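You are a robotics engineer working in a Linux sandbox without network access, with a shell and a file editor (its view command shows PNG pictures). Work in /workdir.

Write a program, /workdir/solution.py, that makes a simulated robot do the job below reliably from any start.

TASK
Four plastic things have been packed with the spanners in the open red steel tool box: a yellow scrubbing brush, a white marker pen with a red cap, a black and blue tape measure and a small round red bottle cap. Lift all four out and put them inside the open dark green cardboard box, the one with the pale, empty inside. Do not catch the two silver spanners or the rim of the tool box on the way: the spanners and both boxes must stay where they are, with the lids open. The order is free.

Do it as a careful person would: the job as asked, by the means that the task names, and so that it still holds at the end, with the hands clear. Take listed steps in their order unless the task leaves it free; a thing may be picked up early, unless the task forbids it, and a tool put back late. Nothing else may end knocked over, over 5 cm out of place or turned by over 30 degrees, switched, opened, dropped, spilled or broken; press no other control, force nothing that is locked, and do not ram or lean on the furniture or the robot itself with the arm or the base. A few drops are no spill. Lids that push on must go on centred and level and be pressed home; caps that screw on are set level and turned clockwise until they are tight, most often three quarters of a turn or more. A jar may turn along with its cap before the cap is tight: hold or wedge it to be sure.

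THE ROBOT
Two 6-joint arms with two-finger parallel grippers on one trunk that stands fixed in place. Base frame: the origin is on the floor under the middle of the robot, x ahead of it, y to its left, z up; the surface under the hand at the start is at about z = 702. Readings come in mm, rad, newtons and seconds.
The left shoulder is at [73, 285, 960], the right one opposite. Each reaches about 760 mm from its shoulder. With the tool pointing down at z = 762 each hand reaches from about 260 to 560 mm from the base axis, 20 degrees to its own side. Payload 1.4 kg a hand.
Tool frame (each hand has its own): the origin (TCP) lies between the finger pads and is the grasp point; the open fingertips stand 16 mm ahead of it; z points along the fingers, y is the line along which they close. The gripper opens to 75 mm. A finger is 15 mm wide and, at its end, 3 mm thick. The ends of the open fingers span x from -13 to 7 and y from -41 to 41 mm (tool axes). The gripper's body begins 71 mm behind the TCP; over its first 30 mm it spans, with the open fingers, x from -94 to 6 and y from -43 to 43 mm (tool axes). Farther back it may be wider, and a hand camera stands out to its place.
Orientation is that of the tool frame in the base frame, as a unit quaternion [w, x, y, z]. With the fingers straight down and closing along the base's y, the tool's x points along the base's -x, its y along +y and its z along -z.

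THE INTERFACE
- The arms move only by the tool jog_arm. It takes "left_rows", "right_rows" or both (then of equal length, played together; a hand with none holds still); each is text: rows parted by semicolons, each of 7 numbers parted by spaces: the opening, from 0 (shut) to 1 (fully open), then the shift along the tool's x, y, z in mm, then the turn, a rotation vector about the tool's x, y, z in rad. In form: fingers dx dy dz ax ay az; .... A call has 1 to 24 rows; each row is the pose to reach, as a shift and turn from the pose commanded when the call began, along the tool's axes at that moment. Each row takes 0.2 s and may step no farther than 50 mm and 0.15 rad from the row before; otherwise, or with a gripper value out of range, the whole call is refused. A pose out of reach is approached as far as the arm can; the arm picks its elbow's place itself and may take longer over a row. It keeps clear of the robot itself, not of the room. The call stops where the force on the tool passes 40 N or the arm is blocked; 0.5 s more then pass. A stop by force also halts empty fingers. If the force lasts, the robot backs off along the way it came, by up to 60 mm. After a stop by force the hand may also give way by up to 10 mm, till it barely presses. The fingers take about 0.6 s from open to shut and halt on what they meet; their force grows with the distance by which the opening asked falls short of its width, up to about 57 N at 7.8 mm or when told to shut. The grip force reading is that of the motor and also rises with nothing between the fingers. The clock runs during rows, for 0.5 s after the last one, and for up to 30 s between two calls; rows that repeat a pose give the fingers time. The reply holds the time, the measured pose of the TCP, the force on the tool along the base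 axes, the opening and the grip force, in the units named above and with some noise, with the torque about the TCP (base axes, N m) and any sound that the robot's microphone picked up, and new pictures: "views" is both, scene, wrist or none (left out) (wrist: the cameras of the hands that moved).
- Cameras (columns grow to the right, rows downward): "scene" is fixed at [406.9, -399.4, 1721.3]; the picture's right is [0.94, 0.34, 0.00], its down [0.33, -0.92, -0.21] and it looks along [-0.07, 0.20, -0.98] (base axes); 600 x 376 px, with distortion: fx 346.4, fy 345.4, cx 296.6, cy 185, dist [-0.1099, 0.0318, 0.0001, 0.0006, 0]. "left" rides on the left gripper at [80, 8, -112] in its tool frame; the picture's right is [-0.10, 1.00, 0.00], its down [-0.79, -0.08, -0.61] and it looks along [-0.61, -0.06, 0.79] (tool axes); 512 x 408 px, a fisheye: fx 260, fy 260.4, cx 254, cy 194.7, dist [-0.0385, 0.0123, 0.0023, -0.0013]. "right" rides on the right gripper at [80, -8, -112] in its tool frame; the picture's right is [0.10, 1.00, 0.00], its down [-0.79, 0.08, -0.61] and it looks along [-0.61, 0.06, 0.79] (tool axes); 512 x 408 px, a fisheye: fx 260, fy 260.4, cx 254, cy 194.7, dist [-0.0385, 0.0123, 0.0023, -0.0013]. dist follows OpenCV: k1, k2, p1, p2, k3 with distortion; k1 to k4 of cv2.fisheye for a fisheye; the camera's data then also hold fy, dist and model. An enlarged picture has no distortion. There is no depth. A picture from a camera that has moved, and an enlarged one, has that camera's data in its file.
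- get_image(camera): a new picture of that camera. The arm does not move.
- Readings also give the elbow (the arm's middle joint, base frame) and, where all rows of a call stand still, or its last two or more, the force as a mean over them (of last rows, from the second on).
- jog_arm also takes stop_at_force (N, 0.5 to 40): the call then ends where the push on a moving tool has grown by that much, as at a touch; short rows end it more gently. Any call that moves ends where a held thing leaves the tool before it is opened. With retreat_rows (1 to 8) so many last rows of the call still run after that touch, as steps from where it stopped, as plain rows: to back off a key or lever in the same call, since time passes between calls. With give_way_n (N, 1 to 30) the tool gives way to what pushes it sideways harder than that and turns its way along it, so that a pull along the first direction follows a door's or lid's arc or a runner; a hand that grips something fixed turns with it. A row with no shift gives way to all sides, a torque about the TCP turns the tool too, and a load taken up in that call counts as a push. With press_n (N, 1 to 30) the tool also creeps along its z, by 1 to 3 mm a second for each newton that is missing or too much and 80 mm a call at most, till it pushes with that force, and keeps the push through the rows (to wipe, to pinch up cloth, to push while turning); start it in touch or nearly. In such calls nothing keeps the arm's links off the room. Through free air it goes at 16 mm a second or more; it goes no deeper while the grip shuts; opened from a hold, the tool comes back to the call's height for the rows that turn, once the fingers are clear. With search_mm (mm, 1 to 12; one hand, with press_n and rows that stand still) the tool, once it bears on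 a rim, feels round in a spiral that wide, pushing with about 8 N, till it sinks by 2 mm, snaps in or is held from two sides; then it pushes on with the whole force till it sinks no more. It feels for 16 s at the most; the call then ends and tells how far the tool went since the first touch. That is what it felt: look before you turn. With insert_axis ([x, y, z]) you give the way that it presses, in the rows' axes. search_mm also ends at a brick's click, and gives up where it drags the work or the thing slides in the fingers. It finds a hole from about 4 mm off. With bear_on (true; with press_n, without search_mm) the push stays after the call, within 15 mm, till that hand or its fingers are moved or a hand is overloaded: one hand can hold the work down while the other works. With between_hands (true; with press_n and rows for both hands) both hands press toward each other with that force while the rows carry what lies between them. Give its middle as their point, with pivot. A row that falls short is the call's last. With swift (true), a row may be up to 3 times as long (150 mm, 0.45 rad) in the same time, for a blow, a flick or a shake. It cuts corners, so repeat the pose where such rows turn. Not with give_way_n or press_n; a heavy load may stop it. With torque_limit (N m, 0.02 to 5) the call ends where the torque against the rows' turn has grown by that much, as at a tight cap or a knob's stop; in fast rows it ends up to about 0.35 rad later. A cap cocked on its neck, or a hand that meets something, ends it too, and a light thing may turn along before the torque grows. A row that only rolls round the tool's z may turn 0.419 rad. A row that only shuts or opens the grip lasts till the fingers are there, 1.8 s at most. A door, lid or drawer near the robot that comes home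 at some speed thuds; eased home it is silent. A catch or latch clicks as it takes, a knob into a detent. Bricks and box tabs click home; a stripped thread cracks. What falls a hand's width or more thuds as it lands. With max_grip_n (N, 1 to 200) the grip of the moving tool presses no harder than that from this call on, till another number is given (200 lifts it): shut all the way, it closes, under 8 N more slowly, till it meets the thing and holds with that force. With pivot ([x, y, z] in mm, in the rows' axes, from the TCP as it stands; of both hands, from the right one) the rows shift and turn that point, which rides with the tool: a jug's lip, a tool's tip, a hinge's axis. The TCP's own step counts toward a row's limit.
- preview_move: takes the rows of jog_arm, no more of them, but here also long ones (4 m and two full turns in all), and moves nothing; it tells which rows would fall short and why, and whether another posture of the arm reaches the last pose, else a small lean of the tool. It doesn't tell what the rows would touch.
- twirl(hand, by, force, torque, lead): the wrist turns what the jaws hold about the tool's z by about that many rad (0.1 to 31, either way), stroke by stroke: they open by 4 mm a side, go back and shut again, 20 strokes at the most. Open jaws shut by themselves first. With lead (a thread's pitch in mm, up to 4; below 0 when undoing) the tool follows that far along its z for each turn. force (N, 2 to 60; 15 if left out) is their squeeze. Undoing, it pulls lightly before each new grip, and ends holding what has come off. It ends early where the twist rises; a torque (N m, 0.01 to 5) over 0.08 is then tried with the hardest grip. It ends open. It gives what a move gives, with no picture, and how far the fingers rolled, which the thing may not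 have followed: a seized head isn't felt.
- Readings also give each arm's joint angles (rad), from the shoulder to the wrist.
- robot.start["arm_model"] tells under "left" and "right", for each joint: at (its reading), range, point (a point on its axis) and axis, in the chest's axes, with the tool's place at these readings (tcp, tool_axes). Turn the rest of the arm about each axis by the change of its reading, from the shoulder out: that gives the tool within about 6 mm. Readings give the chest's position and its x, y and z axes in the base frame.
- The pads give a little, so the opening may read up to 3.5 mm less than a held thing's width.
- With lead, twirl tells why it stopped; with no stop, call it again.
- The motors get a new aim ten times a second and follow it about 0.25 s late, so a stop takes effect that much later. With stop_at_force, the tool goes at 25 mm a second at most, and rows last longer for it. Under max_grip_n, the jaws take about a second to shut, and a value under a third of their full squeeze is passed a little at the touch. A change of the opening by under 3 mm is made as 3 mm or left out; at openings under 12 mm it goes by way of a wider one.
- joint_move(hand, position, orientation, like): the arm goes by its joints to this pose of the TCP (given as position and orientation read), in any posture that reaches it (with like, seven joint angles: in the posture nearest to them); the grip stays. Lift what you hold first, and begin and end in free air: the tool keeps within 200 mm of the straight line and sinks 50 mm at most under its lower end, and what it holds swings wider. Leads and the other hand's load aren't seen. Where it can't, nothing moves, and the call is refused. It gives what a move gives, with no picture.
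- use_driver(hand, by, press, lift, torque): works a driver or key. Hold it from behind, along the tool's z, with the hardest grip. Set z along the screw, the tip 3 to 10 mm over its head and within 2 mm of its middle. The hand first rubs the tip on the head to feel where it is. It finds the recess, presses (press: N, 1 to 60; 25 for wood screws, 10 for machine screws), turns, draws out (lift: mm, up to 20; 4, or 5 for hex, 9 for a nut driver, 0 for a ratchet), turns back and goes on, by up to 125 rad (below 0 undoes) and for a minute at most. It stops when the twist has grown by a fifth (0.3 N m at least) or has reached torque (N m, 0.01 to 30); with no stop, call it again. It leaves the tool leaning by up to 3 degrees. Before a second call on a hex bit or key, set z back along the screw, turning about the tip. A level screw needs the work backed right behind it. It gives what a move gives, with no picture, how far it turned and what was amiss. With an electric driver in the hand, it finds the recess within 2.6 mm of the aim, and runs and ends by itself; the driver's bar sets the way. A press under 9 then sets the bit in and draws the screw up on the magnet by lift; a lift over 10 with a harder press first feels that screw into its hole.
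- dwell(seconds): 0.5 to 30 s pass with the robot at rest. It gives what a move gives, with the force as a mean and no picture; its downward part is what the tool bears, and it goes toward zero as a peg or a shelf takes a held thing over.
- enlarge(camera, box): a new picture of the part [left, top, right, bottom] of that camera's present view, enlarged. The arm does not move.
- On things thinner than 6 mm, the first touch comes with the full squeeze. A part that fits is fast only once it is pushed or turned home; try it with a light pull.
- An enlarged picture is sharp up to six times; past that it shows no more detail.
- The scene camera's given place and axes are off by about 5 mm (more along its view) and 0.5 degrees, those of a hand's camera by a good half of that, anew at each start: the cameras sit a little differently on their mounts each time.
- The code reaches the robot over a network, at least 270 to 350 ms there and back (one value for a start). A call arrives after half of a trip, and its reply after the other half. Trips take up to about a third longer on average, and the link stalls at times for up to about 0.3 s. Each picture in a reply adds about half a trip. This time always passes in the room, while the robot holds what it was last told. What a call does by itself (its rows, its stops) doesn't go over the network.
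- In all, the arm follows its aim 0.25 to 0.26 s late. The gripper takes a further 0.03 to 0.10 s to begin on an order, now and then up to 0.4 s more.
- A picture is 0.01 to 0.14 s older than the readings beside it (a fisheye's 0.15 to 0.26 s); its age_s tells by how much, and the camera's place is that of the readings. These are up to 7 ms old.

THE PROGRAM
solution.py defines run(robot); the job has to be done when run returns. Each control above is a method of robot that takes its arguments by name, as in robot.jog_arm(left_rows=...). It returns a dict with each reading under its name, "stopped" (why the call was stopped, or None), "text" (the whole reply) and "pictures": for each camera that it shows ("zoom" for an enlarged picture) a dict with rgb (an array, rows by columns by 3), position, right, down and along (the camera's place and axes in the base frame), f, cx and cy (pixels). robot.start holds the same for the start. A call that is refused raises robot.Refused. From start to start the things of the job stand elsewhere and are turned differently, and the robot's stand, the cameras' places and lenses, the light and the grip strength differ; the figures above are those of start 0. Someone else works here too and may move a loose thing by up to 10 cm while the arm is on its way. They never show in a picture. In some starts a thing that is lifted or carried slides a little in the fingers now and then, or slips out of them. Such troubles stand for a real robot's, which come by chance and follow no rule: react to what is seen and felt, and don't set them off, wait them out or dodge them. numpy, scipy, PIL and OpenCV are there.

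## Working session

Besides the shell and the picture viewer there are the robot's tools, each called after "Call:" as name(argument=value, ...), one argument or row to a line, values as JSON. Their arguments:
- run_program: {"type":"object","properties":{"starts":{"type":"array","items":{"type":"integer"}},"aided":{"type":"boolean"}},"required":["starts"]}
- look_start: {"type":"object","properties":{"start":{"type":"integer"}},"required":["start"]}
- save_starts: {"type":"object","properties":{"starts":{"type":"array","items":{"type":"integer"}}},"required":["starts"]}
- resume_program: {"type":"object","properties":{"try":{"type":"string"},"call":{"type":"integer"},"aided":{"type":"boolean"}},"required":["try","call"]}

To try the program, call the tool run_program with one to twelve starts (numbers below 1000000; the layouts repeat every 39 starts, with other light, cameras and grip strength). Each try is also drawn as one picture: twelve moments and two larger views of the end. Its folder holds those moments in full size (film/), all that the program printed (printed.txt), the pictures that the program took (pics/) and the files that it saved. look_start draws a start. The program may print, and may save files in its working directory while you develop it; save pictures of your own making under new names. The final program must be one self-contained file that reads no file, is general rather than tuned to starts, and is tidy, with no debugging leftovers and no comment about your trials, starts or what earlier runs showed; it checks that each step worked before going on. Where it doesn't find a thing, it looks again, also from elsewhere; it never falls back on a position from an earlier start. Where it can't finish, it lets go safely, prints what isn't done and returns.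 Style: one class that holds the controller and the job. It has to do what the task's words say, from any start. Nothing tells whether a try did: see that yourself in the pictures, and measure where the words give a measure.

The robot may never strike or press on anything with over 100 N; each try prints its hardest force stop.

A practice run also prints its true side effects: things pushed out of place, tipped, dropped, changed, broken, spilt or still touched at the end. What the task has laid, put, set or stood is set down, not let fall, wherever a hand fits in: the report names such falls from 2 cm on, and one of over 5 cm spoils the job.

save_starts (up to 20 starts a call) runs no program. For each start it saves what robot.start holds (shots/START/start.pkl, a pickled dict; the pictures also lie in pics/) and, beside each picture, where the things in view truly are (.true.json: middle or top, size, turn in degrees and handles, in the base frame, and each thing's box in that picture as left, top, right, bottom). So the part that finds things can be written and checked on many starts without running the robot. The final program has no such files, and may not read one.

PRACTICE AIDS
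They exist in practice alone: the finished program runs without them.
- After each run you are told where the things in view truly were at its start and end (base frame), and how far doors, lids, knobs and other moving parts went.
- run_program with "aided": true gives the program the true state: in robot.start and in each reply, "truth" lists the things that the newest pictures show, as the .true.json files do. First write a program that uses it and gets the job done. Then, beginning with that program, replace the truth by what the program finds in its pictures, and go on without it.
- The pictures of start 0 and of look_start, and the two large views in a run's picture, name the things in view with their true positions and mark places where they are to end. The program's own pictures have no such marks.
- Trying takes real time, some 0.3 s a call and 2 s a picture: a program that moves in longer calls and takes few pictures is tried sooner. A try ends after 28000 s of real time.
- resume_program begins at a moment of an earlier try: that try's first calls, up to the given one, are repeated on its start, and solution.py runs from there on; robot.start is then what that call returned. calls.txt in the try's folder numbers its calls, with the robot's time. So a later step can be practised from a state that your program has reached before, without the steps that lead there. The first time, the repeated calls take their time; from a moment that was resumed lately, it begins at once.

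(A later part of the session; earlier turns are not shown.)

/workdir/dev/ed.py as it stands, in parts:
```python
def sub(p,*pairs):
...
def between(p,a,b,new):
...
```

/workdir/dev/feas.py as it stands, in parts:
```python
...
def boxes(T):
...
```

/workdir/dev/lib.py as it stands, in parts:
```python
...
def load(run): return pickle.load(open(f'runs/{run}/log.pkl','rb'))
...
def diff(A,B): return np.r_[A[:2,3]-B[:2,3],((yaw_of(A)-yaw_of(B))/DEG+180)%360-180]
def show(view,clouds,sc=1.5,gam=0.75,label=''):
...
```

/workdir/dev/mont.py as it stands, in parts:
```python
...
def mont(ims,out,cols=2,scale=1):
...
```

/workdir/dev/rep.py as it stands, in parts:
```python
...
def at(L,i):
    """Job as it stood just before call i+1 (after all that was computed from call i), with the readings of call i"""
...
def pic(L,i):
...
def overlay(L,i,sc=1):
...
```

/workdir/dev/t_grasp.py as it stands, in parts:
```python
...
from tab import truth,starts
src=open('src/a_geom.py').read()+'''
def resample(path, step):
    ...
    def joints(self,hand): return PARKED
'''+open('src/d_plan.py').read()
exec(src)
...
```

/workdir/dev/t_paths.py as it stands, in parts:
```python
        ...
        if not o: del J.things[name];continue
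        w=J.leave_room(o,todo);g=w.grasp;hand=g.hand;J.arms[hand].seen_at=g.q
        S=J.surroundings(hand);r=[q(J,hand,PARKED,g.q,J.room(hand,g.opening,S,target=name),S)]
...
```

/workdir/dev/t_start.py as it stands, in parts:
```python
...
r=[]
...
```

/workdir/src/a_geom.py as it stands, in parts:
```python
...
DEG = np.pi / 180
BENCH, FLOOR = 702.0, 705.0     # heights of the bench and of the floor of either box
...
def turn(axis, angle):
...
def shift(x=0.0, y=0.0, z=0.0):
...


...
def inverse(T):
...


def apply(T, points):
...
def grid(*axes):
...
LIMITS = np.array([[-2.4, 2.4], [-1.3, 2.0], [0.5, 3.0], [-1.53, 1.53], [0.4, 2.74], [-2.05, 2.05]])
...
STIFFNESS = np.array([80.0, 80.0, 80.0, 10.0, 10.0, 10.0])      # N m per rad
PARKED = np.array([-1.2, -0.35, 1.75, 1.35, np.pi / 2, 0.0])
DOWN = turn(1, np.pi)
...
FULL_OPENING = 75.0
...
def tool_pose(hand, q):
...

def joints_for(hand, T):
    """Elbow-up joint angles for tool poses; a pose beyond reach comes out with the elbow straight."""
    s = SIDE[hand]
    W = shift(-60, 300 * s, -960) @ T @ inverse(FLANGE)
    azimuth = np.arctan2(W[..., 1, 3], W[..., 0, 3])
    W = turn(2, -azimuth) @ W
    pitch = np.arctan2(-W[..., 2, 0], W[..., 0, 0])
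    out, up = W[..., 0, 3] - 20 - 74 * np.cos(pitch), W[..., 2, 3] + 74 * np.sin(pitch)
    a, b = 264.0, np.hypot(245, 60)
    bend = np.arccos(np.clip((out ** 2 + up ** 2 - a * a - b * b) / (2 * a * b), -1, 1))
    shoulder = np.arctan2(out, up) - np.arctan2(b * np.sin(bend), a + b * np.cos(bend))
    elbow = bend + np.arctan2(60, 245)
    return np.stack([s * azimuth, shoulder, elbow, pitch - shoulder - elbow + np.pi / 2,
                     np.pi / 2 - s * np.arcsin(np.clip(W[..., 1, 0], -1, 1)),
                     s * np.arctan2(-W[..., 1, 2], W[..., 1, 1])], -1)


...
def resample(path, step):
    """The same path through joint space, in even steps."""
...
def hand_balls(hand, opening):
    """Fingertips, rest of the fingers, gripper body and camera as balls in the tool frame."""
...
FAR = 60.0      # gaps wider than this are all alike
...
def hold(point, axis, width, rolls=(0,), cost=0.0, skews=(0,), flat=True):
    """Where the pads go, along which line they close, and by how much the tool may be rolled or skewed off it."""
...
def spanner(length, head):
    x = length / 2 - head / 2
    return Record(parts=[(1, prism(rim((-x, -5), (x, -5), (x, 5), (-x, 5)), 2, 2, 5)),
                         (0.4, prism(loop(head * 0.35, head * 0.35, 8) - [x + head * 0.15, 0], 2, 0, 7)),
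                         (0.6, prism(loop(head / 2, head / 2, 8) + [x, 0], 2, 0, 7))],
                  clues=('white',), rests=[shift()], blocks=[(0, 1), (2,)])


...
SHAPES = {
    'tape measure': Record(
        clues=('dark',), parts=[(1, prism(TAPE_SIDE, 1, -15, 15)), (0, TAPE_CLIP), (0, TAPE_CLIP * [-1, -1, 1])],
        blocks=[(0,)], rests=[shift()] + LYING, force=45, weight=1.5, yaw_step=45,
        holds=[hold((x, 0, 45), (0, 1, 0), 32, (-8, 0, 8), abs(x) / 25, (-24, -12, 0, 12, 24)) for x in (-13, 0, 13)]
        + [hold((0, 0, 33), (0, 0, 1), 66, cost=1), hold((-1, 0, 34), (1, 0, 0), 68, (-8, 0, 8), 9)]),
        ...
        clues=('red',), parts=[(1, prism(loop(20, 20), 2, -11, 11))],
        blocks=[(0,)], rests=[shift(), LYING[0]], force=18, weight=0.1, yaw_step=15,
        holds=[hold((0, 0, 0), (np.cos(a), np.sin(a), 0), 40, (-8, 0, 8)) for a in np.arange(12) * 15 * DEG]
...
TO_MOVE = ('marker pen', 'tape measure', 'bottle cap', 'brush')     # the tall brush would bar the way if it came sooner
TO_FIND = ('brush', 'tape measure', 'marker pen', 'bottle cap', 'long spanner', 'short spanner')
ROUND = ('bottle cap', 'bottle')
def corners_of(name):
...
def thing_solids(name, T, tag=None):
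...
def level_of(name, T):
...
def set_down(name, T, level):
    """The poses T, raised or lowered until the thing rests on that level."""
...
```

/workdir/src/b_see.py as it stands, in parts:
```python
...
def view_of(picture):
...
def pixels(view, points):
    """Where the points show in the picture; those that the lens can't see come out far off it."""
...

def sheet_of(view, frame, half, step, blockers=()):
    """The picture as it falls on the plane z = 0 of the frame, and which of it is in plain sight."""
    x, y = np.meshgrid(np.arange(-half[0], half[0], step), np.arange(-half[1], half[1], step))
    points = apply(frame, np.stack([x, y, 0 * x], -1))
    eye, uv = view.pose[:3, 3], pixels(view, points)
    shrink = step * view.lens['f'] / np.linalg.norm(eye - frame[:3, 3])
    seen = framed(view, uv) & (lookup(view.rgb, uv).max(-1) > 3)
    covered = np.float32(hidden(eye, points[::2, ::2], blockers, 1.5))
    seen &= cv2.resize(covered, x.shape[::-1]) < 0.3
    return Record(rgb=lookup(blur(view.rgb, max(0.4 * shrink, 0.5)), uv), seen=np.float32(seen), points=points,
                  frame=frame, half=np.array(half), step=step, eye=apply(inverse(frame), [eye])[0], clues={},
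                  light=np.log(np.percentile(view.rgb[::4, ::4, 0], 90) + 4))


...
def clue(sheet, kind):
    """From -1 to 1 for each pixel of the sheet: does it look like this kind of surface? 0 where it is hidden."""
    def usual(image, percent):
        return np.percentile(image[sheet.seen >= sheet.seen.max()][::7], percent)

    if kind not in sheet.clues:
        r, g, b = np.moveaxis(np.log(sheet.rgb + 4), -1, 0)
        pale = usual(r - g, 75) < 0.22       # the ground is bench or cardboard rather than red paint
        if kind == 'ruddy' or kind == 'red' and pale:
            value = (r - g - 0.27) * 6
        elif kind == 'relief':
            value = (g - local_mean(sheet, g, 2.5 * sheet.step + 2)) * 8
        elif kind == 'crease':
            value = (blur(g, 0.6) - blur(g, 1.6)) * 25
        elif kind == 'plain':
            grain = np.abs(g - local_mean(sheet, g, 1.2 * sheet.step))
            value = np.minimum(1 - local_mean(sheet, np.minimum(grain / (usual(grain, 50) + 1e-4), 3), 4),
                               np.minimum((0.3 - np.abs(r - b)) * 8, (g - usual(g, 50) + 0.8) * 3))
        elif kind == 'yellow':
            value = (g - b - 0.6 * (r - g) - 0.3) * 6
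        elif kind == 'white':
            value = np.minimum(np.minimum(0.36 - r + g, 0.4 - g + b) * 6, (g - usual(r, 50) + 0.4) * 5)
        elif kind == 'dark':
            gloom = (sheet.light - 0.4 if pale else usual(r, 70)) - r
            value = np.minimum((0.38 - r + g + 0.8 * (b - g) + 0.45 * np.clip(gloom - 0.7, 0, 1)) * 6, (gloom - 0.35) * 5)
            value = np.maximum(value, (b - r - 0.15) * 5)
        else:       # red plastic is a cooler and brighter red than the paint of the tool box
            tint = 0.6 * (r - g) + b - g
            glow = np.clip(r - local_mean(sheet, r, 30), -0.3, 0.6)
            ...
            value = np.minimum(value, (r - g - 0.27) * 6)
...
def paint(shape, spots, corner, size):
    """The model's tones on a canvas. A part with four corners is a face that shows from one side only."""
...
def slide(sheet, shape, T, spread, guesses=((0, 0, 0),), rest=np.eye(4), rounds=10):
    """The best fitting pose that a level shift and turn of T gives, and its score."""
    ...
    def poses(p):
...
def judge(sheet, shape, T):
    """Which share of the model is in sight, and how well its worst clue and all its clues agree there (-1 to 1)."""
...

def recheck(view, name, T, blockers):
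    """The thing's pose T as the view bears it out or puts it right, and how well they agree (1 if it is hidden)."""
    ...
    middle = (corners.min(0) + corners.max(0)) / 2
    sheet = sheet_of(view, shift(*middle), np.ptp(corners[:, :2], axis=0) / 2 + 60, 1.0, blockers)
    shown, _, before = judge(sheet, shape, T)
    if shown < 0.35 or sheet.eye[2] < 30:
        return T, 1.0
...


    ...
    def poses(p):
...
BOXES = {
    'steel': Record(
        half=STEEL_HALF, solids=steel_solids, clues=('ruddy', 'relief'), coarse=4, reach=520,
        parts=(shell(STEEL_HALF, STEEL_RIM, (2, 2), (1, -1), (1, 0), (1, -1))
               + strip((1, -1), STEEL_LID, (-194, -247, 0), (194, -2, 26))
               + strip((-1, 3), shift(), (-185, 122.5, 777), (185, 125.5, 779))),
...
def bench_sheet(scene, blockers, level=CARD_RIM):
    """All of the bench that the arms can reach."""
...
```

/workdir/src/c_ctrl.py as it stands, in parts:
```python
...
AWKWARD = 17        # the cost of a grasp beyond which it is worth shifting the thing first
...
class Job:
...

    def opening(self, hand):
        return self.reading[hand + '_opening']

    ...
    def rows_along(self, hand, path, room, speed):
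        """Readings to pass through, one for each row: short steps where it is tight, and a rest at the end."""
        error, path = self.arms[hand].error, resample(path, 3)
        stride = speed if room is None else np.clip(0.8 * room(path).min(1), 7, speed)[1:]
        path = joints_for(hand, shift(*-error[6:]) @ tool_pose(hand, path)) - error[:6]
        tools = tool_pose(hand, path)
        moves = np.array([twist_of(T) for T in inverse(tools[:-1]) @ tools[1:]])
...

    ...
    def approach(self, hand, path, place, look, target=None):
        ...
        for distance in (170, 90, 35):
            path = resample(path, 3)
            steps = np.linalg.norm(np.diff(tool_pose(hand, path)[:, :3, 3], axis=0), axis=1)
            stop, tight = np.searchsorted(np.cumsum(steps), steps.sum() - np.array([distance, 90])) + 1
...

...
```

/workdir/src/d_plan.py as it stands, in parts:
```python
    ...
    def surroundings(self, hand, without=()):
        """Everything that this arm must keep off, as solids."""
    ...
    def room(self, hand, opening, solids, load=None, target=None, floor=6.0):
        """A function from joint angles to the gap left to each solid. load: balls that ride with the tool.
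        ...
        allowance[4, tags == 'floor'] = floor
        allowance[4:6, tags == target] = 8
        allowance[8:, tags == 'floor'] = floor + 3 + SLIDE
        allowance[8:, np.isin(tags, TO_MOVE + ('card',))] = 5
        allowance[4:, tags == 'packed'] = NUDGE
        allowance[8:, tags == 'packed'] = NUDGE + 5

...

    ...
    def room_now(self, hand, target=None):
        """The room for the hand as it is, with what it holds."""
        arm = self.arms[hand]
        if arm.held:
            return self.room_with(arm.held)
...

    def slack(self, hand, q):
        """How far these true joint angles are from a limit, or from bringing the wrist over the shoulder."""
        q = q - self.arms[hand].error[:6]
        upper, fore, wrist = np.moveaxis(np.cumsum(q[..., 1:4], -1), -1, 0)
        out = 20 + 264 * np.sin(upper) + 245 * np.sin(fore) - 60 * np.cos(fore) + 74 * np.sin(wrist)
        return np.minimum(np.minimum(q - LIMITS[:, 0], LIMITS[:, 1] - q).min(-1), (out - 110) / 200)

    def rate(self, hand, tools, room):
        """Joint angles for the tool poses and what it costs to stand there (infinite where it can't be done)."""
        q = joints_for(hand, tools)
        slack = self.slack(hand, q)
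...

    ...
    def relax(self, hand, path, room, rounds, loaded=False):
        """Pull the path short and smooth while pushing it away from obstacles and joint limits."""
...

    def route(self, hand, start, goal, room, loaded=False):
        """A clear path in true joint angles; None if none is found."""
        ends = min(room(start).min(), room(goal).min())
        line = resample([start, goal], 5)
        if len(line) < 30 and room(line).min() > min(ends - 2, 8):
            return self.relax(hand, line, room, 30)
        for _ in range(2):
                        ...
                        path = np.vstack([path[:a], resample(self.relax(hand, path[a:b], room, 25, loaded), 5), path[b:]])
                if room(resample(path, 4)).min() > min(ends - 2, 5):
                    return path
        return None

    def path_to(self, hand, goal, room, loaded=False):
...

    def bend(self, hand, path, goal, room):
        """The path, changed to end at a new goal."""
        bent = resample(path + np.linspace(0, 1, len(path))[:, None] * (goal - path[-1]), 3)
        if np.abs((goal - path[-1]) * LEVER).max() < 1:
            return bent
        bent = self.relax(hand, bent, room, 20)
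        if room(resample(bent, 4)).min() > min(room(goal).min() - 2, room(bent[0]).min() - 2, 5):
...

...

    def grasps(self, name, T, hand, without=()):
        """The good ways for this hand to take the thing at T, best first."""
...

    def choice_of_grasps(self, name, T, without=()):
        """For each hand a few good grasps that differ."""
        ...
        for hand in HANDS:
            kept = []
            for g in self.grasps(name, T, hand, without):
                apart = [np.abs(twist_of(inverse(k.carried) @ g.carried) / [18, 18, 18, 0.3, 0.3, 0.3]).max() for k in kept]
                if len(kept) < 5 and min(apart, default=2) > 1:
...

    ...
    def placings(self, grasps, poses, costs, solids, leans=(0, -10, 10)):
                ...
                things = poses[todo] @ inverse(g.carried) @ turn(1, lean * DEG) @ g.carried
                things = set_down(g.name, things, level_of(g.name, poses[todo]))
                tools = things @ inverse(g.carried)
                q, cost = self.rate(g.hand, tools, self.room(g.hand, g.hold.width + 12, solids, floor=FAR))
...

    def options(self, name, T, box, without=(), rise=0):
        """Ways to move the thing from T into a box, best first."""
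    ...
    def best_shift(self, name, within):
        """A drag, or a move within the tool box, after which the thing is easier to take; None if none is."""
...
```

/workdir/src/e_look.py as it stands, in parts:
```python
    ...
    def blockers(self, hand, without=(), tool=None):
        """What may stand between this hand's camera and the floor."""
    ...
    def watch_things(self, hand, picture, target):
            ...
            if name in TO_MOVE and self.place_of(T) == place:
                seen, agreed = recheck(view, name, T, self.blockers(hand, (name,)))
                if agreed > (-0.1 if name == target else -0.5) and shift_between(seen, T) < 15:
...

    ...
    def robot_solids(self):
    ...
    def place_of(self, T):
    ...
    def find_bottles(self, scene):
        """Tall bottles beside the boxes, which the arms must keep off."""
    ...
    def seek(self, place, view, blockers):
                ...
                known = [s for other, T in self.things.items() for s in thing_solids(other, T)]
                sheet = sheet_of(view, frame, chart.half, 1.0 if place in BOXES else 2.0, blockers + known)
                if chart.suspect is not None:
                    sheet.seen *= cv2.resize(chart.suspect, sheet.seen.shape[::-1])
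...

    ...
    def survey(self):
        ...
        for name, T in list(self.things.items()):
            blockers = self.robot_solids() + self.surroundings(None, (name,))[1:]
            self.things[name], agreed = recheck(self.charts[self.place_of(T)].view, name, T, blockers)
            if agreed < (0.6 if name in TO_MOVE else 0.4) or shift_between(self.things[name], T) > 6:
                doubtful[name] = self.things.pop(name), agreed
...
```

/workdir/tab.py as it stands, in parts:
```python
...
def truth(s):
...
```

View /workdir/v/a.png

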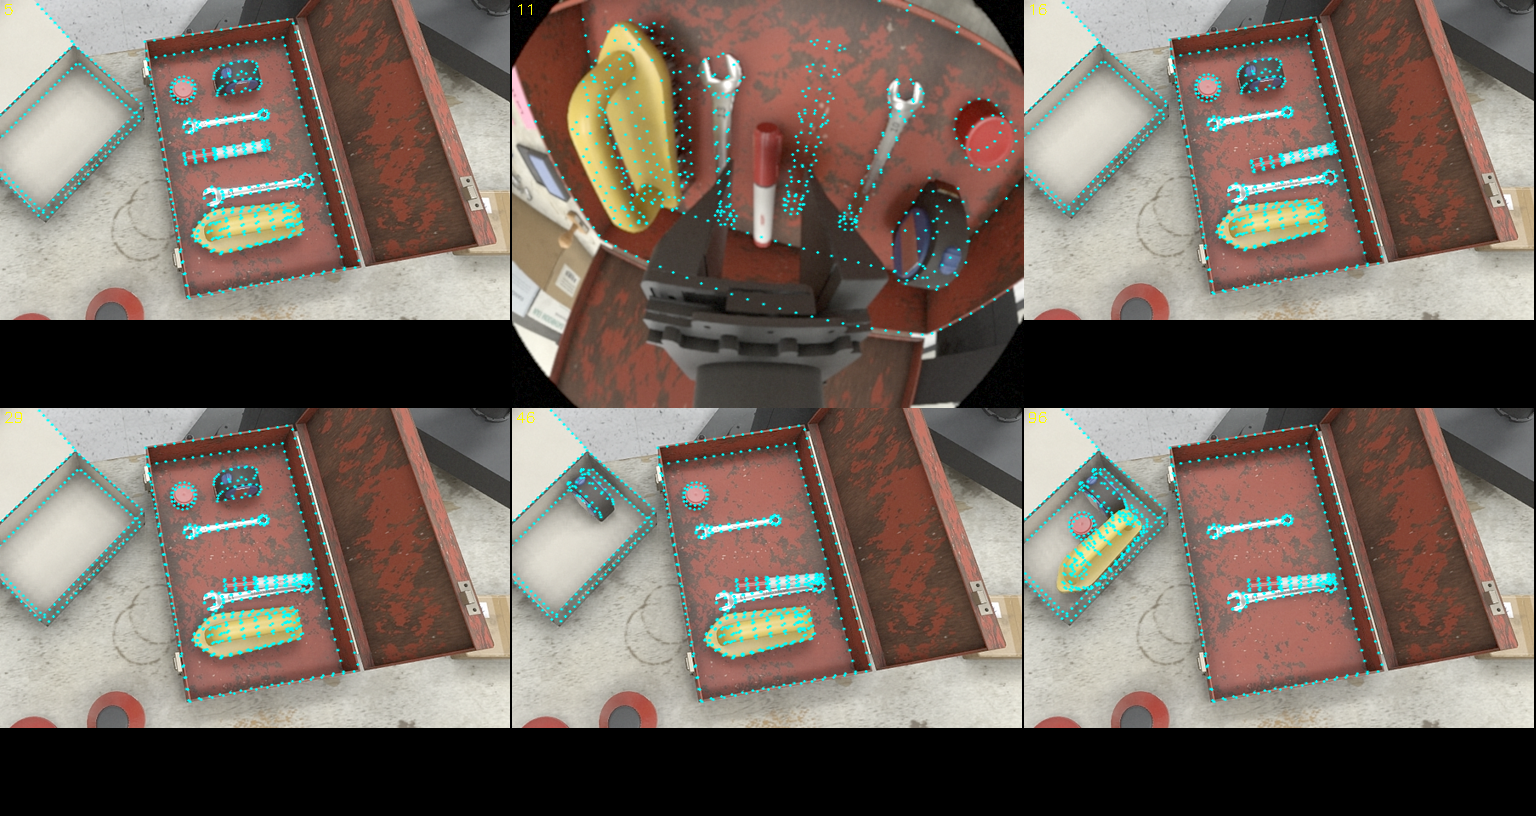

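```bash
cd /workdir; grep -h "pack\|found.*card\|recheck.* \[.*[0-9][0-9]\.[0-9].*\]" runs/010_start44/debug.txt runs/010_start67/debug.txt | cut -c1-130; python - <<'E'
import sys; sys.path.insert(0,'dev')
from rep import *
ims=[]
for run,idx in (('010_start44',(56,58,60,80,98)),('010_start67',(79,95,97,98,115))):
    L=load(run)
    for i in idx:
        while not L[i][2].get('pictures'): i+=1
        J,c,v=pic(L,i);im=overlay(L,i,1.3 if c=='zoom' else 0.8);C=J.boxes['card'];u=pixels(v,C[:3,3]+[0,0,720])*1.3 if c=='zoom' else (205,170)
        ims.append(cv2.getRectSubPix(im,(380,340),(float(u[0]),float(u[1]))))
mont(ims,'v/a.png',4)
E
```

```text
[6 14s] pack [('bott', 15.9), ('mark', 7.5), ('brus', 10.1), ('tape', 6.1)] 46.47
[24 69s] pack [('brus', 10.6), ('bott', 11.5), ('tape', 12.7)] 35.98
[39 112s] pack [('brus', 11.0), ('bott', 11.6)] 169.5
[57 158s] pack [('bott', 33.0), ('brus', 11.0)] 44.55
[60 174s] recheck bottle cap 0.42 -0.69 -0.66 [ -5.3 -14.9]
[64 180s] pack [('brus', 11.0), ('bott', 28.1)] 39.12
[9 41s] pack [('mark', 16.5), ('bott', 11.2), ('brus', 16.1), ('tape', 23.7)] 78.93
[30 112s] recheck short spanner 0.68 -0.98 -0.97 [-14.  -10.7]
[30 112s] pack [('bott', 18.2), ('brus', 9.5), ('tape', 27.4)] 56.93
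[49 170s] recheck tape measure 1.0 0.52 0.92 [  0.9 -11.5]
[49 170s] found tape measure card [ 274.3 -185.2  705. ] -11.78 1.0
[49 170s] found marker pen card [ 268.9 -217.8  714.2] 161.83 1.0
[61 216s] pack [('bott', 12.0)] 11.98
[80 269s] pack [('brus', 14.0), ('tape', 23.6)] 40.19
[82 282s] recheck tape measure 1.0 0.92 0.94 [ 2.7 10.2]
[96 312s] recheck tape measure 1.0 0.51 0.84 [11.1  6.4]
[96 312s] found tape measure card [ 367.3 -253.8  705. ] 64.35 1.0
[96 312s] found marker pen card [ 271.5 -211.2  714.2] 168.02 1.0
[96 312s] pack [('brus', 12.8), ('mark', 23.3)] 37.54
[102 337s] pack [('brus', 12.9), ('mark', 26.1)] 40.3
[132 419s] found tape measure card [ 370.  -260.4  705. ] -111.36 1.0
```

View /workdir/v/a.png

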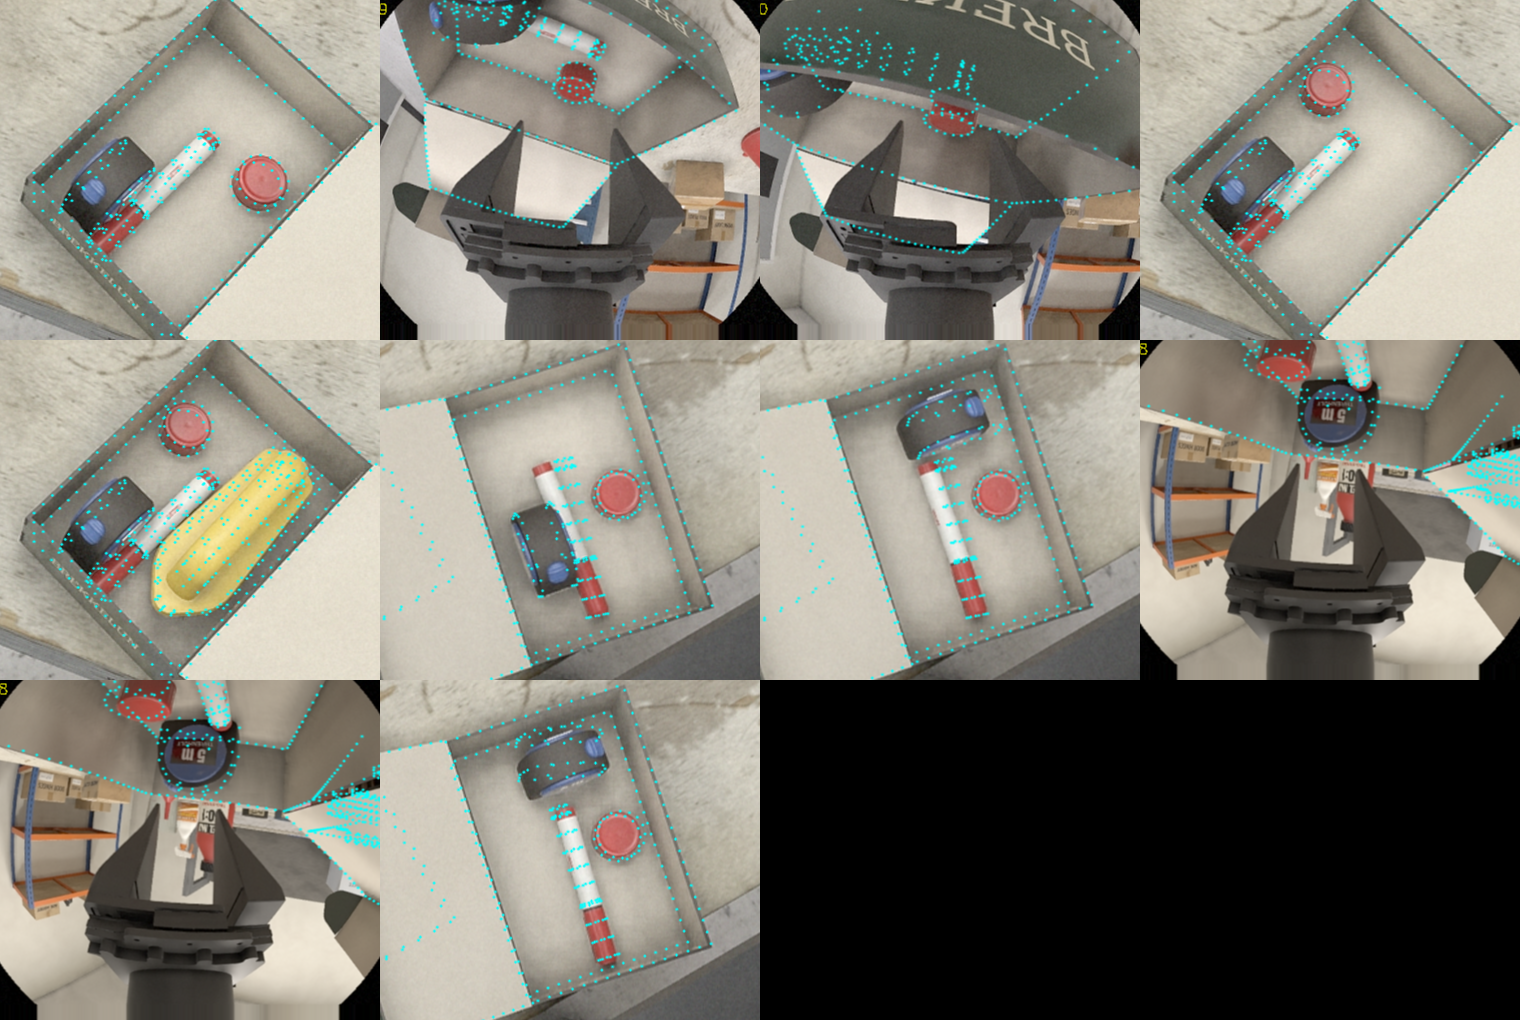

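```bash
cd /workdir/dev; python - <<'E'
from ed import *
# --- reach margin
sub('a_geom.py',
'''def joints_for(hand, T):
    """Elbow-up joint angles for tool poses; a pose beyond reach comes out with the elbow straight."""''',
'''def joints_for(hand, T, least_bend=0.0):
    """Elbow-up joint angles for tool poses; a pose beyond reach is approached until the elbow has the least bend."""''',
"(2 * a * b), -1, 1))", "(2 * a * b), -1, np.cos(least_bend)))",
"    elbow = bend + np.arctan2(60, 245)\n", "    elbow = bend + STRAIGHT\n",
"PARKED = ", "STRAIGHT = np.arctan2(60, 245)      # the elbow's angle at full stretch; past it the arm would fold the other way\nPARKED = ",
"blocks=[(0, 1), (2,)])", "blocks=[(0,), (1,), (2,)])",
"weight=0.1, yaw_step=15", "weight=0.1, yaw_step=30")
sub('c_ctrl.py',
'''    def opening(self, hand):''', '''    def as_read(self, hand, q):
        """What the readings say at these true joint angles."""
        error = self.arms[hand].error
        return joints_for(hand, shift(*-error[6:]) @ tool_pose(hand, q)) - error[:6]

    def opening(self, hand):''',
'''        arm = self.arms[hand]
        steps = inverse(''', '''        arm, aims = self.arms[hand], joints_for(hand, tool_pose(hand, aims), least_bend=0.25)
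        steps = inverse(''',
'''        error, path = self.arms[hand].error, resample(path, 3)
''', '''        path = resample(path, 3)
''',
'''        path = joints_for(hand, shift(*-error[6:]) @ tool_pose(hand, path)) - error[:6]
''', '''        path = self.as_read(hand, path)
''')
between('d_plan.py', "    def slack(", "    def rate(", '''    def slack(self, hand, q):
        """How far these true joint angles are from a limit, from full stretch, or from folding over the shoulder."""
        read = self.as_read(hand, q)
        bend = np.maximum(np.minimum(read[..., 2], q[..., 2] + 0.1) - STRAIGHT, 0)
        upper, fore, wrist = np.moveaxis(np.cumsum(read[..., 1:4], -1), -1, 0)
        out = 20 + 264 * np.sin(upper) + 245 * np.sin(fore) - 60 * np.cos(fore) + 74 * np.sin(wrist)
        return np.min([np.minimum(read - LIMITS[:, 0], LIMITS[:, 1] - read).min(-1), 0.65 * bend ** 2 - 0.05,
                       (out - 110) / 200], axis=0)

''')
sub('d_plan.py',
'''        ends = min(room(start).min(), room(goal).min())
        line = resample([start, goal], 5)
        if len(line) < 30 and room(line).min() > min(ends - 2, 8):
''', '''        line = resample([start, goal], 5)
        if len(line) < 30 and self.is_clear(hand, line, room, 8):
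''',
'''                if room(resample(path, 4)).min() > min(ends - 2, 5):
''', '''                if self.is_clear(hand, path, room):
''',
'''    def route(self, hand''', '''    def is_clear(self, hand, path, room, gap=5):
        """Does the path keep within reach and leave this gap, or about as much as its ends do?"""
        path = resample(path, 4)
        left, slack = room(path).min(1), self.slack(hand, path)
        return left.min() > min(left[0] - 2, left[-1] - 2, gap) and slack.min() > min(slack[0] - 0.005, 0)

    def route(self, hand''',
'''        line = resample([start, goal], 5)
        if len(line) < 30''', '''        if self.slack(hand, goal) < 0:
            return None
        line = resample([start, goal], 5)
        if len(line) < 30''')
between('d_plan.py', "    def bend(", "    # ----", '''    def bend(self, hand, path, goal, room):
        """The path, changed to end at a new goal and to suit what has just been seen."""
        bent = self.relax(hand, resample(path + np.linspace(0, 1, len(path))[:, None] * (goal - path[-1]), 3), room, 20)
        return bent if self.is_clear(hand, bent, room) else self.path_to(hand, goal, room)

''')
# --- tight grasps
between('d_plan.py', "    def grasps(", "    def choice_of_grasps(", '''    def grasps(self, name, T, hand, without=(), spare=24, lift=0):
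        """The good ways for this hand to take the thing at T, best first.
        spare: how much wider than the thing the fingers open; lift: how far their tips keep off the floor."""
        solids = self.surroundings(None, (*without, name)) + thing_solids(name, T)
        level, found = level_of(name, T), []
        for h in SHAPES[name].holds:
            axis, point = T[:3, :3] @ h.axis, apply(T, h.point)[0]
            if abs(axis[2]) > 0.5:
                continue
            opening = min(h.width + spare, FULL_OPENING)
            flip, skew, roll, pitch = grid((-90, 90), h.skews, h.rolls, range(-50, 31, 10)) * DEG
            tools, squared = (shift(*point) @ turn(2, np.arctan2(axis[1], axis[0]) + flip + a) @ DOWN @ turn(0, b)
                              @ turn(1, pitch) @ shift(1, 0, -6) for a, b in ((skew, roll), (0, roll * (not h.flat))))
            tips = hand_balls(hand, opening)[0]
            rise = level + 1.5 + lift - (apply(tools, tips)[..., 2] - tips[:, 3]).min(1)
            rise = shift(z=rise if point[2] < level + 14 else np.maximum(rise, 0))
            tools, carried = rise @ tools, inverse(rise @ squared) @ T      # the pads square the thing as they shut
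            q, cost = self.rate(hand, tools, self.room(hand, opening, solids, target=name, floor=FAR))
            cost += (h.cost + lift + (pitch / (40 * DEG)) ** 2 + (skew / (9 * DEG)) ** 2
                     + 2 * (roll / max(max(h.rolls) * DEG, 0.1)) ** 2)
            found += [Record(name=name, hand=hand, hold=h, opening=opening, tool=tools[i], q=q[i], cost=cost[i],
                             carried=carried[i], origin=T) for i in np.flatnonzero(np.isfinite(cost))]
        return sorted(found, key=lambda g: g.cost)

''')
sub('d_plan.py',
'''            kept = []
            for g in self.grasps(name, T, hand, without):
''', '''            kept, found = [], self.grasps(name, T, hand, without)
            if not found or found[0].cost > AWKWARD / 2:
                found += [g for spare, lift in ((12, 0), (24, 4), (12, 4))
                          for g in self.grasps(name, T, hand, without, spare, lift)]
            for g in sorted(found, key=lambda g: g.cost):
''',
'''        allowance[4:6, tags == target] = 8
''', '''        allowance[4, np.isin(tags, SPANNERS)] = 5
        allowance[4:6, tags == target] = 8
''',
"        allowance[8:, np.isin(tags, TO_MOVE + ('card',))] = 5\n", "        allowance[8:, np.isin(tags, TO_FIND + ('card',))] = 5\n",
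"[:200]", "[:400]",
'''                things = set_down(g.name, things, level_of(g.name, poses[todo]))
''', '''                things[:, :2, 3] = poses[todo, :2, 3]
                things = set_down(g.name, things, level_of(g.name, poses[todo]))
''')
sub('a_geom.py', "TO_FIND = ('brush', 'tape measure', 'marker pen', 'bottle cap', 'long spanner', 'short spanner')",
 "SPANNERS = ('long spanner', 'short spanner')\nTO_FIND = ('brush', 'tape measure', 'marker pen', 'bottle cap') + SPANNERS")
# --- pale ground is told, not guessed
sub('b_see.py',
'''def sheet_of(view, frame, half, step, blockers=()):
    """The picture as it falls on the plane z = 0 of the frame, and which of it is in plain sight."""''',
'''def sheet_of(view, frame, half, step, blockers=(), pale=False):
    """The picture as it falls on the plane z = 0 of the frame, and which of it is in plain sight.
    pale: the ground there is bench or cardboard rather than red paint."""''',
"                  light=np.log(", "                  pale=pale, light=np.log(",
"        pale = usual(r - g, 75) < 0.22       # the ground is bench or cardboard rather than red paint\n", "",
"kind == 'red' and pale", "kind == 'red' and sheet.pale", "0.4 if pale else", "0.4 if sheet.pale else",
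"def recheck(view, name, T, blockers):", "def recheck(view, name, T, blockers, pale):", "/ 2 + 60, 1.0, blockers)", "/ 2 + 60, 1.0, blockers, pale)",
"if shown < 0.35 or sheet.eye", "if shown < 0.45 or sheet.eye")
sub('e_look.py', "self.blockers(hand, (name,)))", "self.blockers(hand, (name,)), place != 'steel')",
"                sheet = sheet_of(view, frame, chart.half, 1.0 if place in BOXES else 2.0, blockers + known)\n",
"                step = 1.0 if place in BOXES else 2.0\n                sheet = sheet_of(view, frame, chart.half, step, blockers + known, place != 'steel')\n",
'''            blockers = self.robot_solids() + self.surroundings(None, (name,))[1:]
            self.things[name], agreed = recheck(self.charts[self.place_of(T)].view, name, T, blockers)
''', '''            place, blockers = self.place_of(T), self.robot_solids() + self.surroundings(None, (name,))[1:]
            self.things[name], agreed = recheck(self.charts[place].view, name, T, blockers, place != 'steel')
''')
E
sed -i 's/J.leave_room(o,todo)/J.leave_room(o,todo)[0]/' t_paths.py t_plan.py t_shift.py; cat t_shift.py t_plan.py
```

```text
from t_plan import *
for s in map(int,sys.argv[1:]):
    J=setup(s);todo=list(TO_MOVE);print(s,end=' ')
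    for name in TO_MOVE:
        todo.remove(name)
        for k in range(3):
            o=J.options(name,J.things[name],'card');c=min([w.grasp.cost for w in o],default=40)
            if c<=AWKWARD: break
            t=time.time();w=J.best_shift(name,c)
            if w is None: print('no shift',end=' ');break
            a=inverse(J.boxes['steel'])@J.things[name];b=inverse(J.boxes['steel'])@w.thing
            if hasattr(w,'tools'):
                S=J.surroundings(None,(name,));g=J.room(w.hand,0,S,floor=FAR)(joints_for(w.hand,w.tools)).min(0)
                print(f'\n   {name[:4]} drag {w.hand[0]} cost {w.cost:.0f} after {w.after:.0f}','lean',np.arccos(-w.tools[[0,-1],2,2])/DEG,'gap',g.min().round(),S[g.argmin()].tag,diff(b,a),f'{time.time()-t:.0f}s',end=' ')
            else: print(f'\n   {name[:4]} relay {w.grasp.hand[0]} cost {w.cost:.0f} after {w.after:.0f}',diff(b,a),f'{time.time()-t:.0f}s',end=' ')
            J.things[name]=w.thing
        if not o: print(name[:4],'NONE',end=' ');del J.things[name];continue
        w=J.leave_room(o,todo)[0];g=w.grasp;J.arms[g.hand].seen_at=g.q;J.things[name]=w.thing
        print(f'| {name[:4]} {g.hand[0]}{g.hold.width:.0f} {g.cost:.0f}+{w.cost-g.cost:.0f}',end=' ')
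    print(flush=True)
from lib import *
import lib; lib.job(); from lib import *
from fake import Fake
def setup(s):
    F=Fake(s);J=Job(F);T=truth(s)
    J.boxes={'steel':P(T['red tool box']),'card':P(T['green brake pad box'])}
    rel={'bottle cap':(-120,-70),'tape measure':(-121,20),'short spanner':(-60,-10),'marker pen':(-10,-20),'long spanner':(55,17),'brush':(110,-17)}
    J.things={k:set_down(k,J.boxes['steel']@planar(*v,-np.pi/2),FLOOR) for k,v in rel.items()}
    J.bottles=[set_down('bottle',P(T['fuel bottle cap']),BENCH)] if 'fuel bottle cap' in T else []
    for h in HANDS:
        Tl=tool_pose(h,PARKED);F.r[h+'_position']=list(Tl[:3,3]);F.r[h+'_orientation']=list(np.roll(Rotation.from_matrix(Tl[:3,:3]).as_quat(),1));F.cmd[h]=Tl;J.arms[h].aim=PARKED.copy()
    J.reading=F.r
    return J
if __name__=='__main__':
  for s in list(map(int,sys.argv[1:])) or starts:
    if s==9: continue
    J=setup(s);t=time.time();r='';todo=list(TO_MOVE)
    for name in TO_MOVE:
        todo.remove(name);o=J.options(name,J.things[name],'card')
        if not o: r+=f' | {name[:4]} none'; del J.things[name]; continue
        w=J.leave_room(o,todo)[0];g=w.grasp;J.arms[g.hand].seen_at=g.q;rel=inverse(J.boxes['card'])@w.thing
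        r+=f' | {name[:4]} {g.hand[0]} {g.cost:.0f}+{w.cost-g.cost:.0f} ({rel[0,3]:.0f},{rel[1,3]:.0f})';J.things[name]=w.thing
    print(s,r,f'{time.time()-t:.0f}s',flush=True)
```

```bash
cd /workdir; export OMP_NUM_THREADS=1 OPENBLAS_NUM_THREADS=1; cat > dev/t_state.py <<'E'
"""plan from a logged state: RUN call name"""
from rep import *
L=load(sys.argv[1]);J=at(L,int(sys.argv[2]));name=sys.argv[3];T=J.things[name];t=time.time()
print([(g.hand[0],round(g.cost,1),g.opening,g.hold.point[0].tolist()) for g in J.choice_of_grasps(name,T)])
o=J.options(name,T,'card');print(len(o),o and round(o[0].cost,1),round(time.time()-t,1))
w=J.best_shift(name,min([x.grasp.cost for x in o],default=40));print(w and (hasattr(w,'tools'),w.cost,w.after,diff(w.thing,T)),round(time.time()-t,1))
E
python dev/t_state.py 010_start68 29 'marker pen'; python dev/t_state.py 010_start68 96 'marker pen'
(timeout 560 python dev/t_shift.py 0 1 2 3 4 5 6 7 8 10 11 12 13 14 15 55 17 18 19 > v/s1.txt 2>&1 &  timeout 560 python dev/t_shift.py 20 21 22 23 24 25 26 27 28 29 30 31 32 33 34 35 36 37 38 > v/s2.txt 2>&1; wait); cat v/s1.txt v/s2.txt
```

```text
[('l', np.float64(9.3), 40.5, [35.0, 0.0, 0.0]), ('l', np.float64(10.2), 40.5, [-3.0, 0.0, 0.0]), ('l', np.float64(11.7), 40.5, [-25.0, 0.0, 0.0]), ('l', np.float64(21.6), 40.5, [-45.0, 0.0, 0.0])]
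0 [] 0.7
(False, np.float64(11.25500024857357), np.float64(6.419643954099459), array([-20.2, -37.4,   5.5])) 4.3
[('l', np.float64(8.1), 40.5, [35.0, 0.0, 0.0]), ('l', np.float64(8.4), 40.5, [-3.0, 0.0, 0.0]), ('l', np.float64(9.5), 40.5, [-25.0, 0.0, 0.0]), ('l', np.float64(20.5), 40.5, [-45.0, 0.0, 0.0]), ('l', np.float64(24.0), 40.5, [-45.0, 0.0, 0.0])]
0 [] 0.4
(False, np.float64(11.25737650757371), np.float64(1.9604649142351407), array([-106.1, -122.9,    5.4])) 3.7
0 | mark r16 3+1 | tape r32 1+11 | bott r40 4+7 | brus r26 2+8 
1 | mark r16 4+1 | tape r32 1+11 | bott r40 3+8 | brus r26 1+8 
2 | mark r16 4+4 | tape r32 2+6 | bott r40 6+13 | brus r26 3+9 
3 | mark r16 3+4 | tape r32 1+6 | bott r40 3+9 | brus r26 1+9 
4 | mark r16 3+1 | tape r32 1+11 | bott r40 3+9 | brus r26 2+8 
5 | mark r16 4+2 | tape r32 1+11 | bott r40 4+7 | brus r26 4+8 
6 | mark r16 3+4 | tape r32 1+7 | bott r40 4+6 | brus r26 3+9 
7 | mark r16 4+4 | tape r32 1+5 | bott r40 4+9 | brus r26 5+9 
8 | mark r16 9+6 | tape r32 4+5 | bott r40 4+5 | brus l26 13+10 
10 | mark r16 3+3 | tape r32 1+7 | bott r40 4+6 | brus r26 1+8 
11 | mark r16 7+1 | tape r32 1+15 | bott r40 4+8 | brus r26 7+11 
12 | mark r16 3+2 | tape r32 1+11 | bott r40 4+8 | brus r26 2+8 
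13 | mark r16 5+7 | tape r32 1+5 | bott r40 4+8 | brus r26 1+11 
14 | mark r16 3+1 | tape r32 1+12 | bott r40 4+7 | brus r26 4+8 
15 | mark r16 3+2 | tape r32 2+13 | bott r40 4+8 | brus r26 2+7 
55 | mark r16 16+3 | tape r68 14+7 
   bott drag l cost 4 after 1 lean [44.9 11.3] gap 22.0 card lid [-15.6  88.6   0. ] 3s | bott r40 4+11 | brus r26 8+11 
17 | mark r16 4+5 | tape r32 1+9 | bott r40 3+11 | brus r26 1+4 
18 | mark r16 10+4 | tape r68 13+4 
   bott drag l cost 4 after 2 lean [45.6 22.8] gap 15.0 steel [-15.6  88.6   0. ] 5s | bott r40 6+5 | brus r26 5+8 
19 | mark r16 3+4 | tape r32 1+5 | bott r40 4+6 | brus r26 3+10 
20 | mark l16 4+8 | tape l32 2+10 | bott r40 11+4 | brus l26 4+14 
21 | mark r16 3+1 | tape r32 1+11 | bott r40 4+7 | brus r26 1+8 
22 | mark r16 3+1 | tape r32 1+12 | bott r40 3+8 | brus r26 2+8 
23 | mark r16 3+1 | tape r32 1+13 | bott r40 4+7 | brus r26 1+8 
24 | mark r16 4+4 | tape r32 1+13 | bott r40 4+10 | brus r26 5+10 
25 | mark r16 13+8 | tape r32 5+5 | bott r40 8+10 
   brus relay l cost 16 after 4 [-118.9    6.2    0. ] 1s | brus r26 6+16 
26 | mark r16 10+4 | tape r68 13+6 
   bott drag r cost 2 after 2 lean [36.7 18.4] gap 27.0 card lid [-10.4  59.1   0. ] 4s | bott r40 4+10 | brus r26 1+7 
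27 | mark r16 7+3 | tape r32 1+5 | bott r40 3+10 | brus r26 5+9 
28 | mark r16 6+4 | tape r68 17+9 
   bott drag l cost 4 after 2 lean [45.5 11.4] gap 21.0 card lid [15.6 88.6  0. ] 4s | bott l40 6+16 | brus r26 4+15 
29 | mark r16 6+8 | tape r32 1+8 
   bott drag r cost 1 after 2 lean [4. 4.] gap 41.0 steel [-2.6 29.9  0. ] 2s | bott r40 2+11 | brus r26 12+13 
30 | mark r16 5+4 | tape r32 1+5 | bott r40 4+7 | brus r26 4+9 
31 | mark r16 4+4 | tape r32 1+7 | bott r40 4+7 | brus r26 2+8 
32 | mark r16 9+7 | tape r32 14+5 
   bott drag l cost 3 after 2 lean [27.8  7. ] gap 20.0 card lid [-15.6  88.6   0. ] 5s | bott r40 2+11 | brus l26 3+9 
33 | mark l16 6+11 
   tape drag l cost 1 after 8 lean [9.9 0. ] gap 44.0 steel [ 5.2 29.5  0. ] 3s | tape r32 11+9 
   bott drag l cost 3 after 1 lean [42.9 10.8] gap 27.0 card lid [-15.6  88.6   0. ] 6s | bott r40 8+10 | brus l26 8+14 
34 | mark l16 4+4 | tape l32 1+12 | bott l40 5+9 | brus l26 5+10 
35 | mark r16 3+4 | tape r32 2+13 | bott r40 3+10 | brus r26 1+6 
36 | mark l16 11+12 | tape r68 14+6 
   bott drag l cost 2 after 1 lean [30.3 22.7] gap 34.0 card lid [-10.4  59.1   0. ] 3s | bott r40 3+5 
   brus relay l cost 9 after 5 [-241.    -6.2  -30. ] 1s | brus l26 3+15 
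37 | mark r16 5+4 | tape r32 1+6 | bott r40 4+10 | brus r26 3+10 
38 | mark r16 11+4 | tape r68 14+8 
   bott drag l cost 3 after 2 lean [23.7 11.9] gap 22.0 steel [-10.4  59.1   0. ] 3s | bott r40 4+6 | brus l26 3+9 
```

```bash
cd /workdir; export OMP_NUM_THREADS=1; cat > dev/t_bot.py <<'E'
from rep import *
for d in sorted(f for a in sys.argv[1:] for f in glob.glob('runs/'+a+'*/log.pkl')):
    run=d.split('/')[1];L=load(run);s=int(run.split('start')[1])%39;T=truth(55 if s==16 else s);J=at(L,len(L)-1)
    b=T.get('fuel bottle cap') or T.get('fuel bottle');o=J.boxes['steel'][:2,3]-T['red tool box']['centre'][:2]
    print(run[4:],b and np.round(b['centre'][:2]),[np.round(x[:2,3]-o) for x in J.bottles],end=' | ')
E
python dev/t_bot.py 009 010; echo; python dev/t_start.py bottle 0 1 2 8 18 22 26 28 29 33 34 37
```

```text
start103 [ 700. -250.] [array([ 706., -254.])] | start18 [ 650. -300.] [array([ 655., -301.])] | start41 [ 600. -300.] [array([ 602., -297.])] | start41 [ 600. -300.] [array([ 603., -297.])] | start44 [ 700. -350.] [array([ 708., -349.])] | start47 [ 700. -250.] [array([ 696., -252.])] | start55 [ 650. -300.] [] | start67 [ 600. -300.] [] | start68 [742. 106.] [] | 
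0 [650.0, -350.0, 886.0] [array([ 657.4, -345. ])] 1
1 [650.0, -300.0, 886.0] [array([ 668. , -304.5])] 1
2 [600.0, -300.0, 886.0] [array([ 598.9, -299.8])] 1
8 [700.0, -250.0, 886.0] [array([ 691.3, -260.4])] 0
18 [650.0, -300.0, 886.0] [array([ 656.4, -308.3])] 1
22 [650.0, -350.0, 886.0] [array([ 651.9, -331.6])] 1
26 [650.0, -300.0, 886.0] [array([ 657.9, -306.7])] 1
28 [600.0, -300.0, 886.0] [array([ 609.4, -295.6])] 1
29 [742.0, 106.0, 886.0] [array([741.1, 105. ])] 1
33 [750.0, -200.0, 886.0] [array([ 749.9, -201.3])] 1
34 [700.0, -50.0, 886.0] [array([698.7, -44.9])] 1
37 [650.0, -300.0, 886.0] [array([ 659.6, -308.3])] 0
```

```bash
cd /workdir; export OMP_NUM_THREADS=1; cat > dev/t_bot2.py <<'E'
from rep import *
ims=[]
for d in sorted(f for a in sys.argv[1:] for f in glob.glob('runs/'+a+'*/log.pkl')):
    run=d.split('/')[1];L=load(run);s=int(run.split('start')[1])%39;T=truth(55 if s==16 else s)
    i=[i for i,e in enumerate(L) if e[0]=='get_image'][0];v=view_of(L[i][2]['pictures']['scene']);J=at(L,i+3);J.reading=at(L,i).reading;J.things={};J.find_bottles(v)
    b=T.get('fuel bottle cap') or T.get('fuel bottle');o=J.boxes['steel'][:2,3]-T['red tool box']['centre'][:2]
    B=set_down('bottle',shift(*(b['centre'][:2]+o)),BENCH);found=J.bottles;J.bottles=[]
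    sh=bench_sheet(v,J.robot_solids()+J.surroundings(None)[1:],800.0);B,val=slide(sh,SHAPES['bottle'],B,4)
    print(run[4:],[np.round(x[:2,3]-B[:2,3]) for x in found],np.round(judge(sh,SHAPES['bottle'],B),2).tolist()[::1].__repr__()[:0],'%.2f %.2f %.2f'%judge(sh,SHAPES['bottle'],B))
    u=pixels(v,B[:3,3]+[0,0,120]);im=show(v,[apply(B,corners_of('bottle'))],3,0.8);ims.append(cv2.getRectSubPix(im,(300,300),(float(u[0]*3),float(u[1]*3))))
mont(ims,'v/a.png',5)
E
python dev/t_bot2.py 009 010
```

```text
start103 [array([-0., -0.])]  0.99 0.59 0.67
start18 [array([-0., -0.])]  0.97 0.62 0.65
start41 [array([0., 0.])]  0.99 0.35 0.53
start41 [array([0., 0.])]  0.99 0.35 0.53
start44 [array([-1., -1.])]  1.00 0.36 0.62
start47 [array([0., 0.])]  0.98 0.65 0.71
start55 [array([-1.,  0.])]  0.98 0.62 0.70
start67 []  0.52 0.56 0.59
start68 []  0.69 0.88 0.88
```

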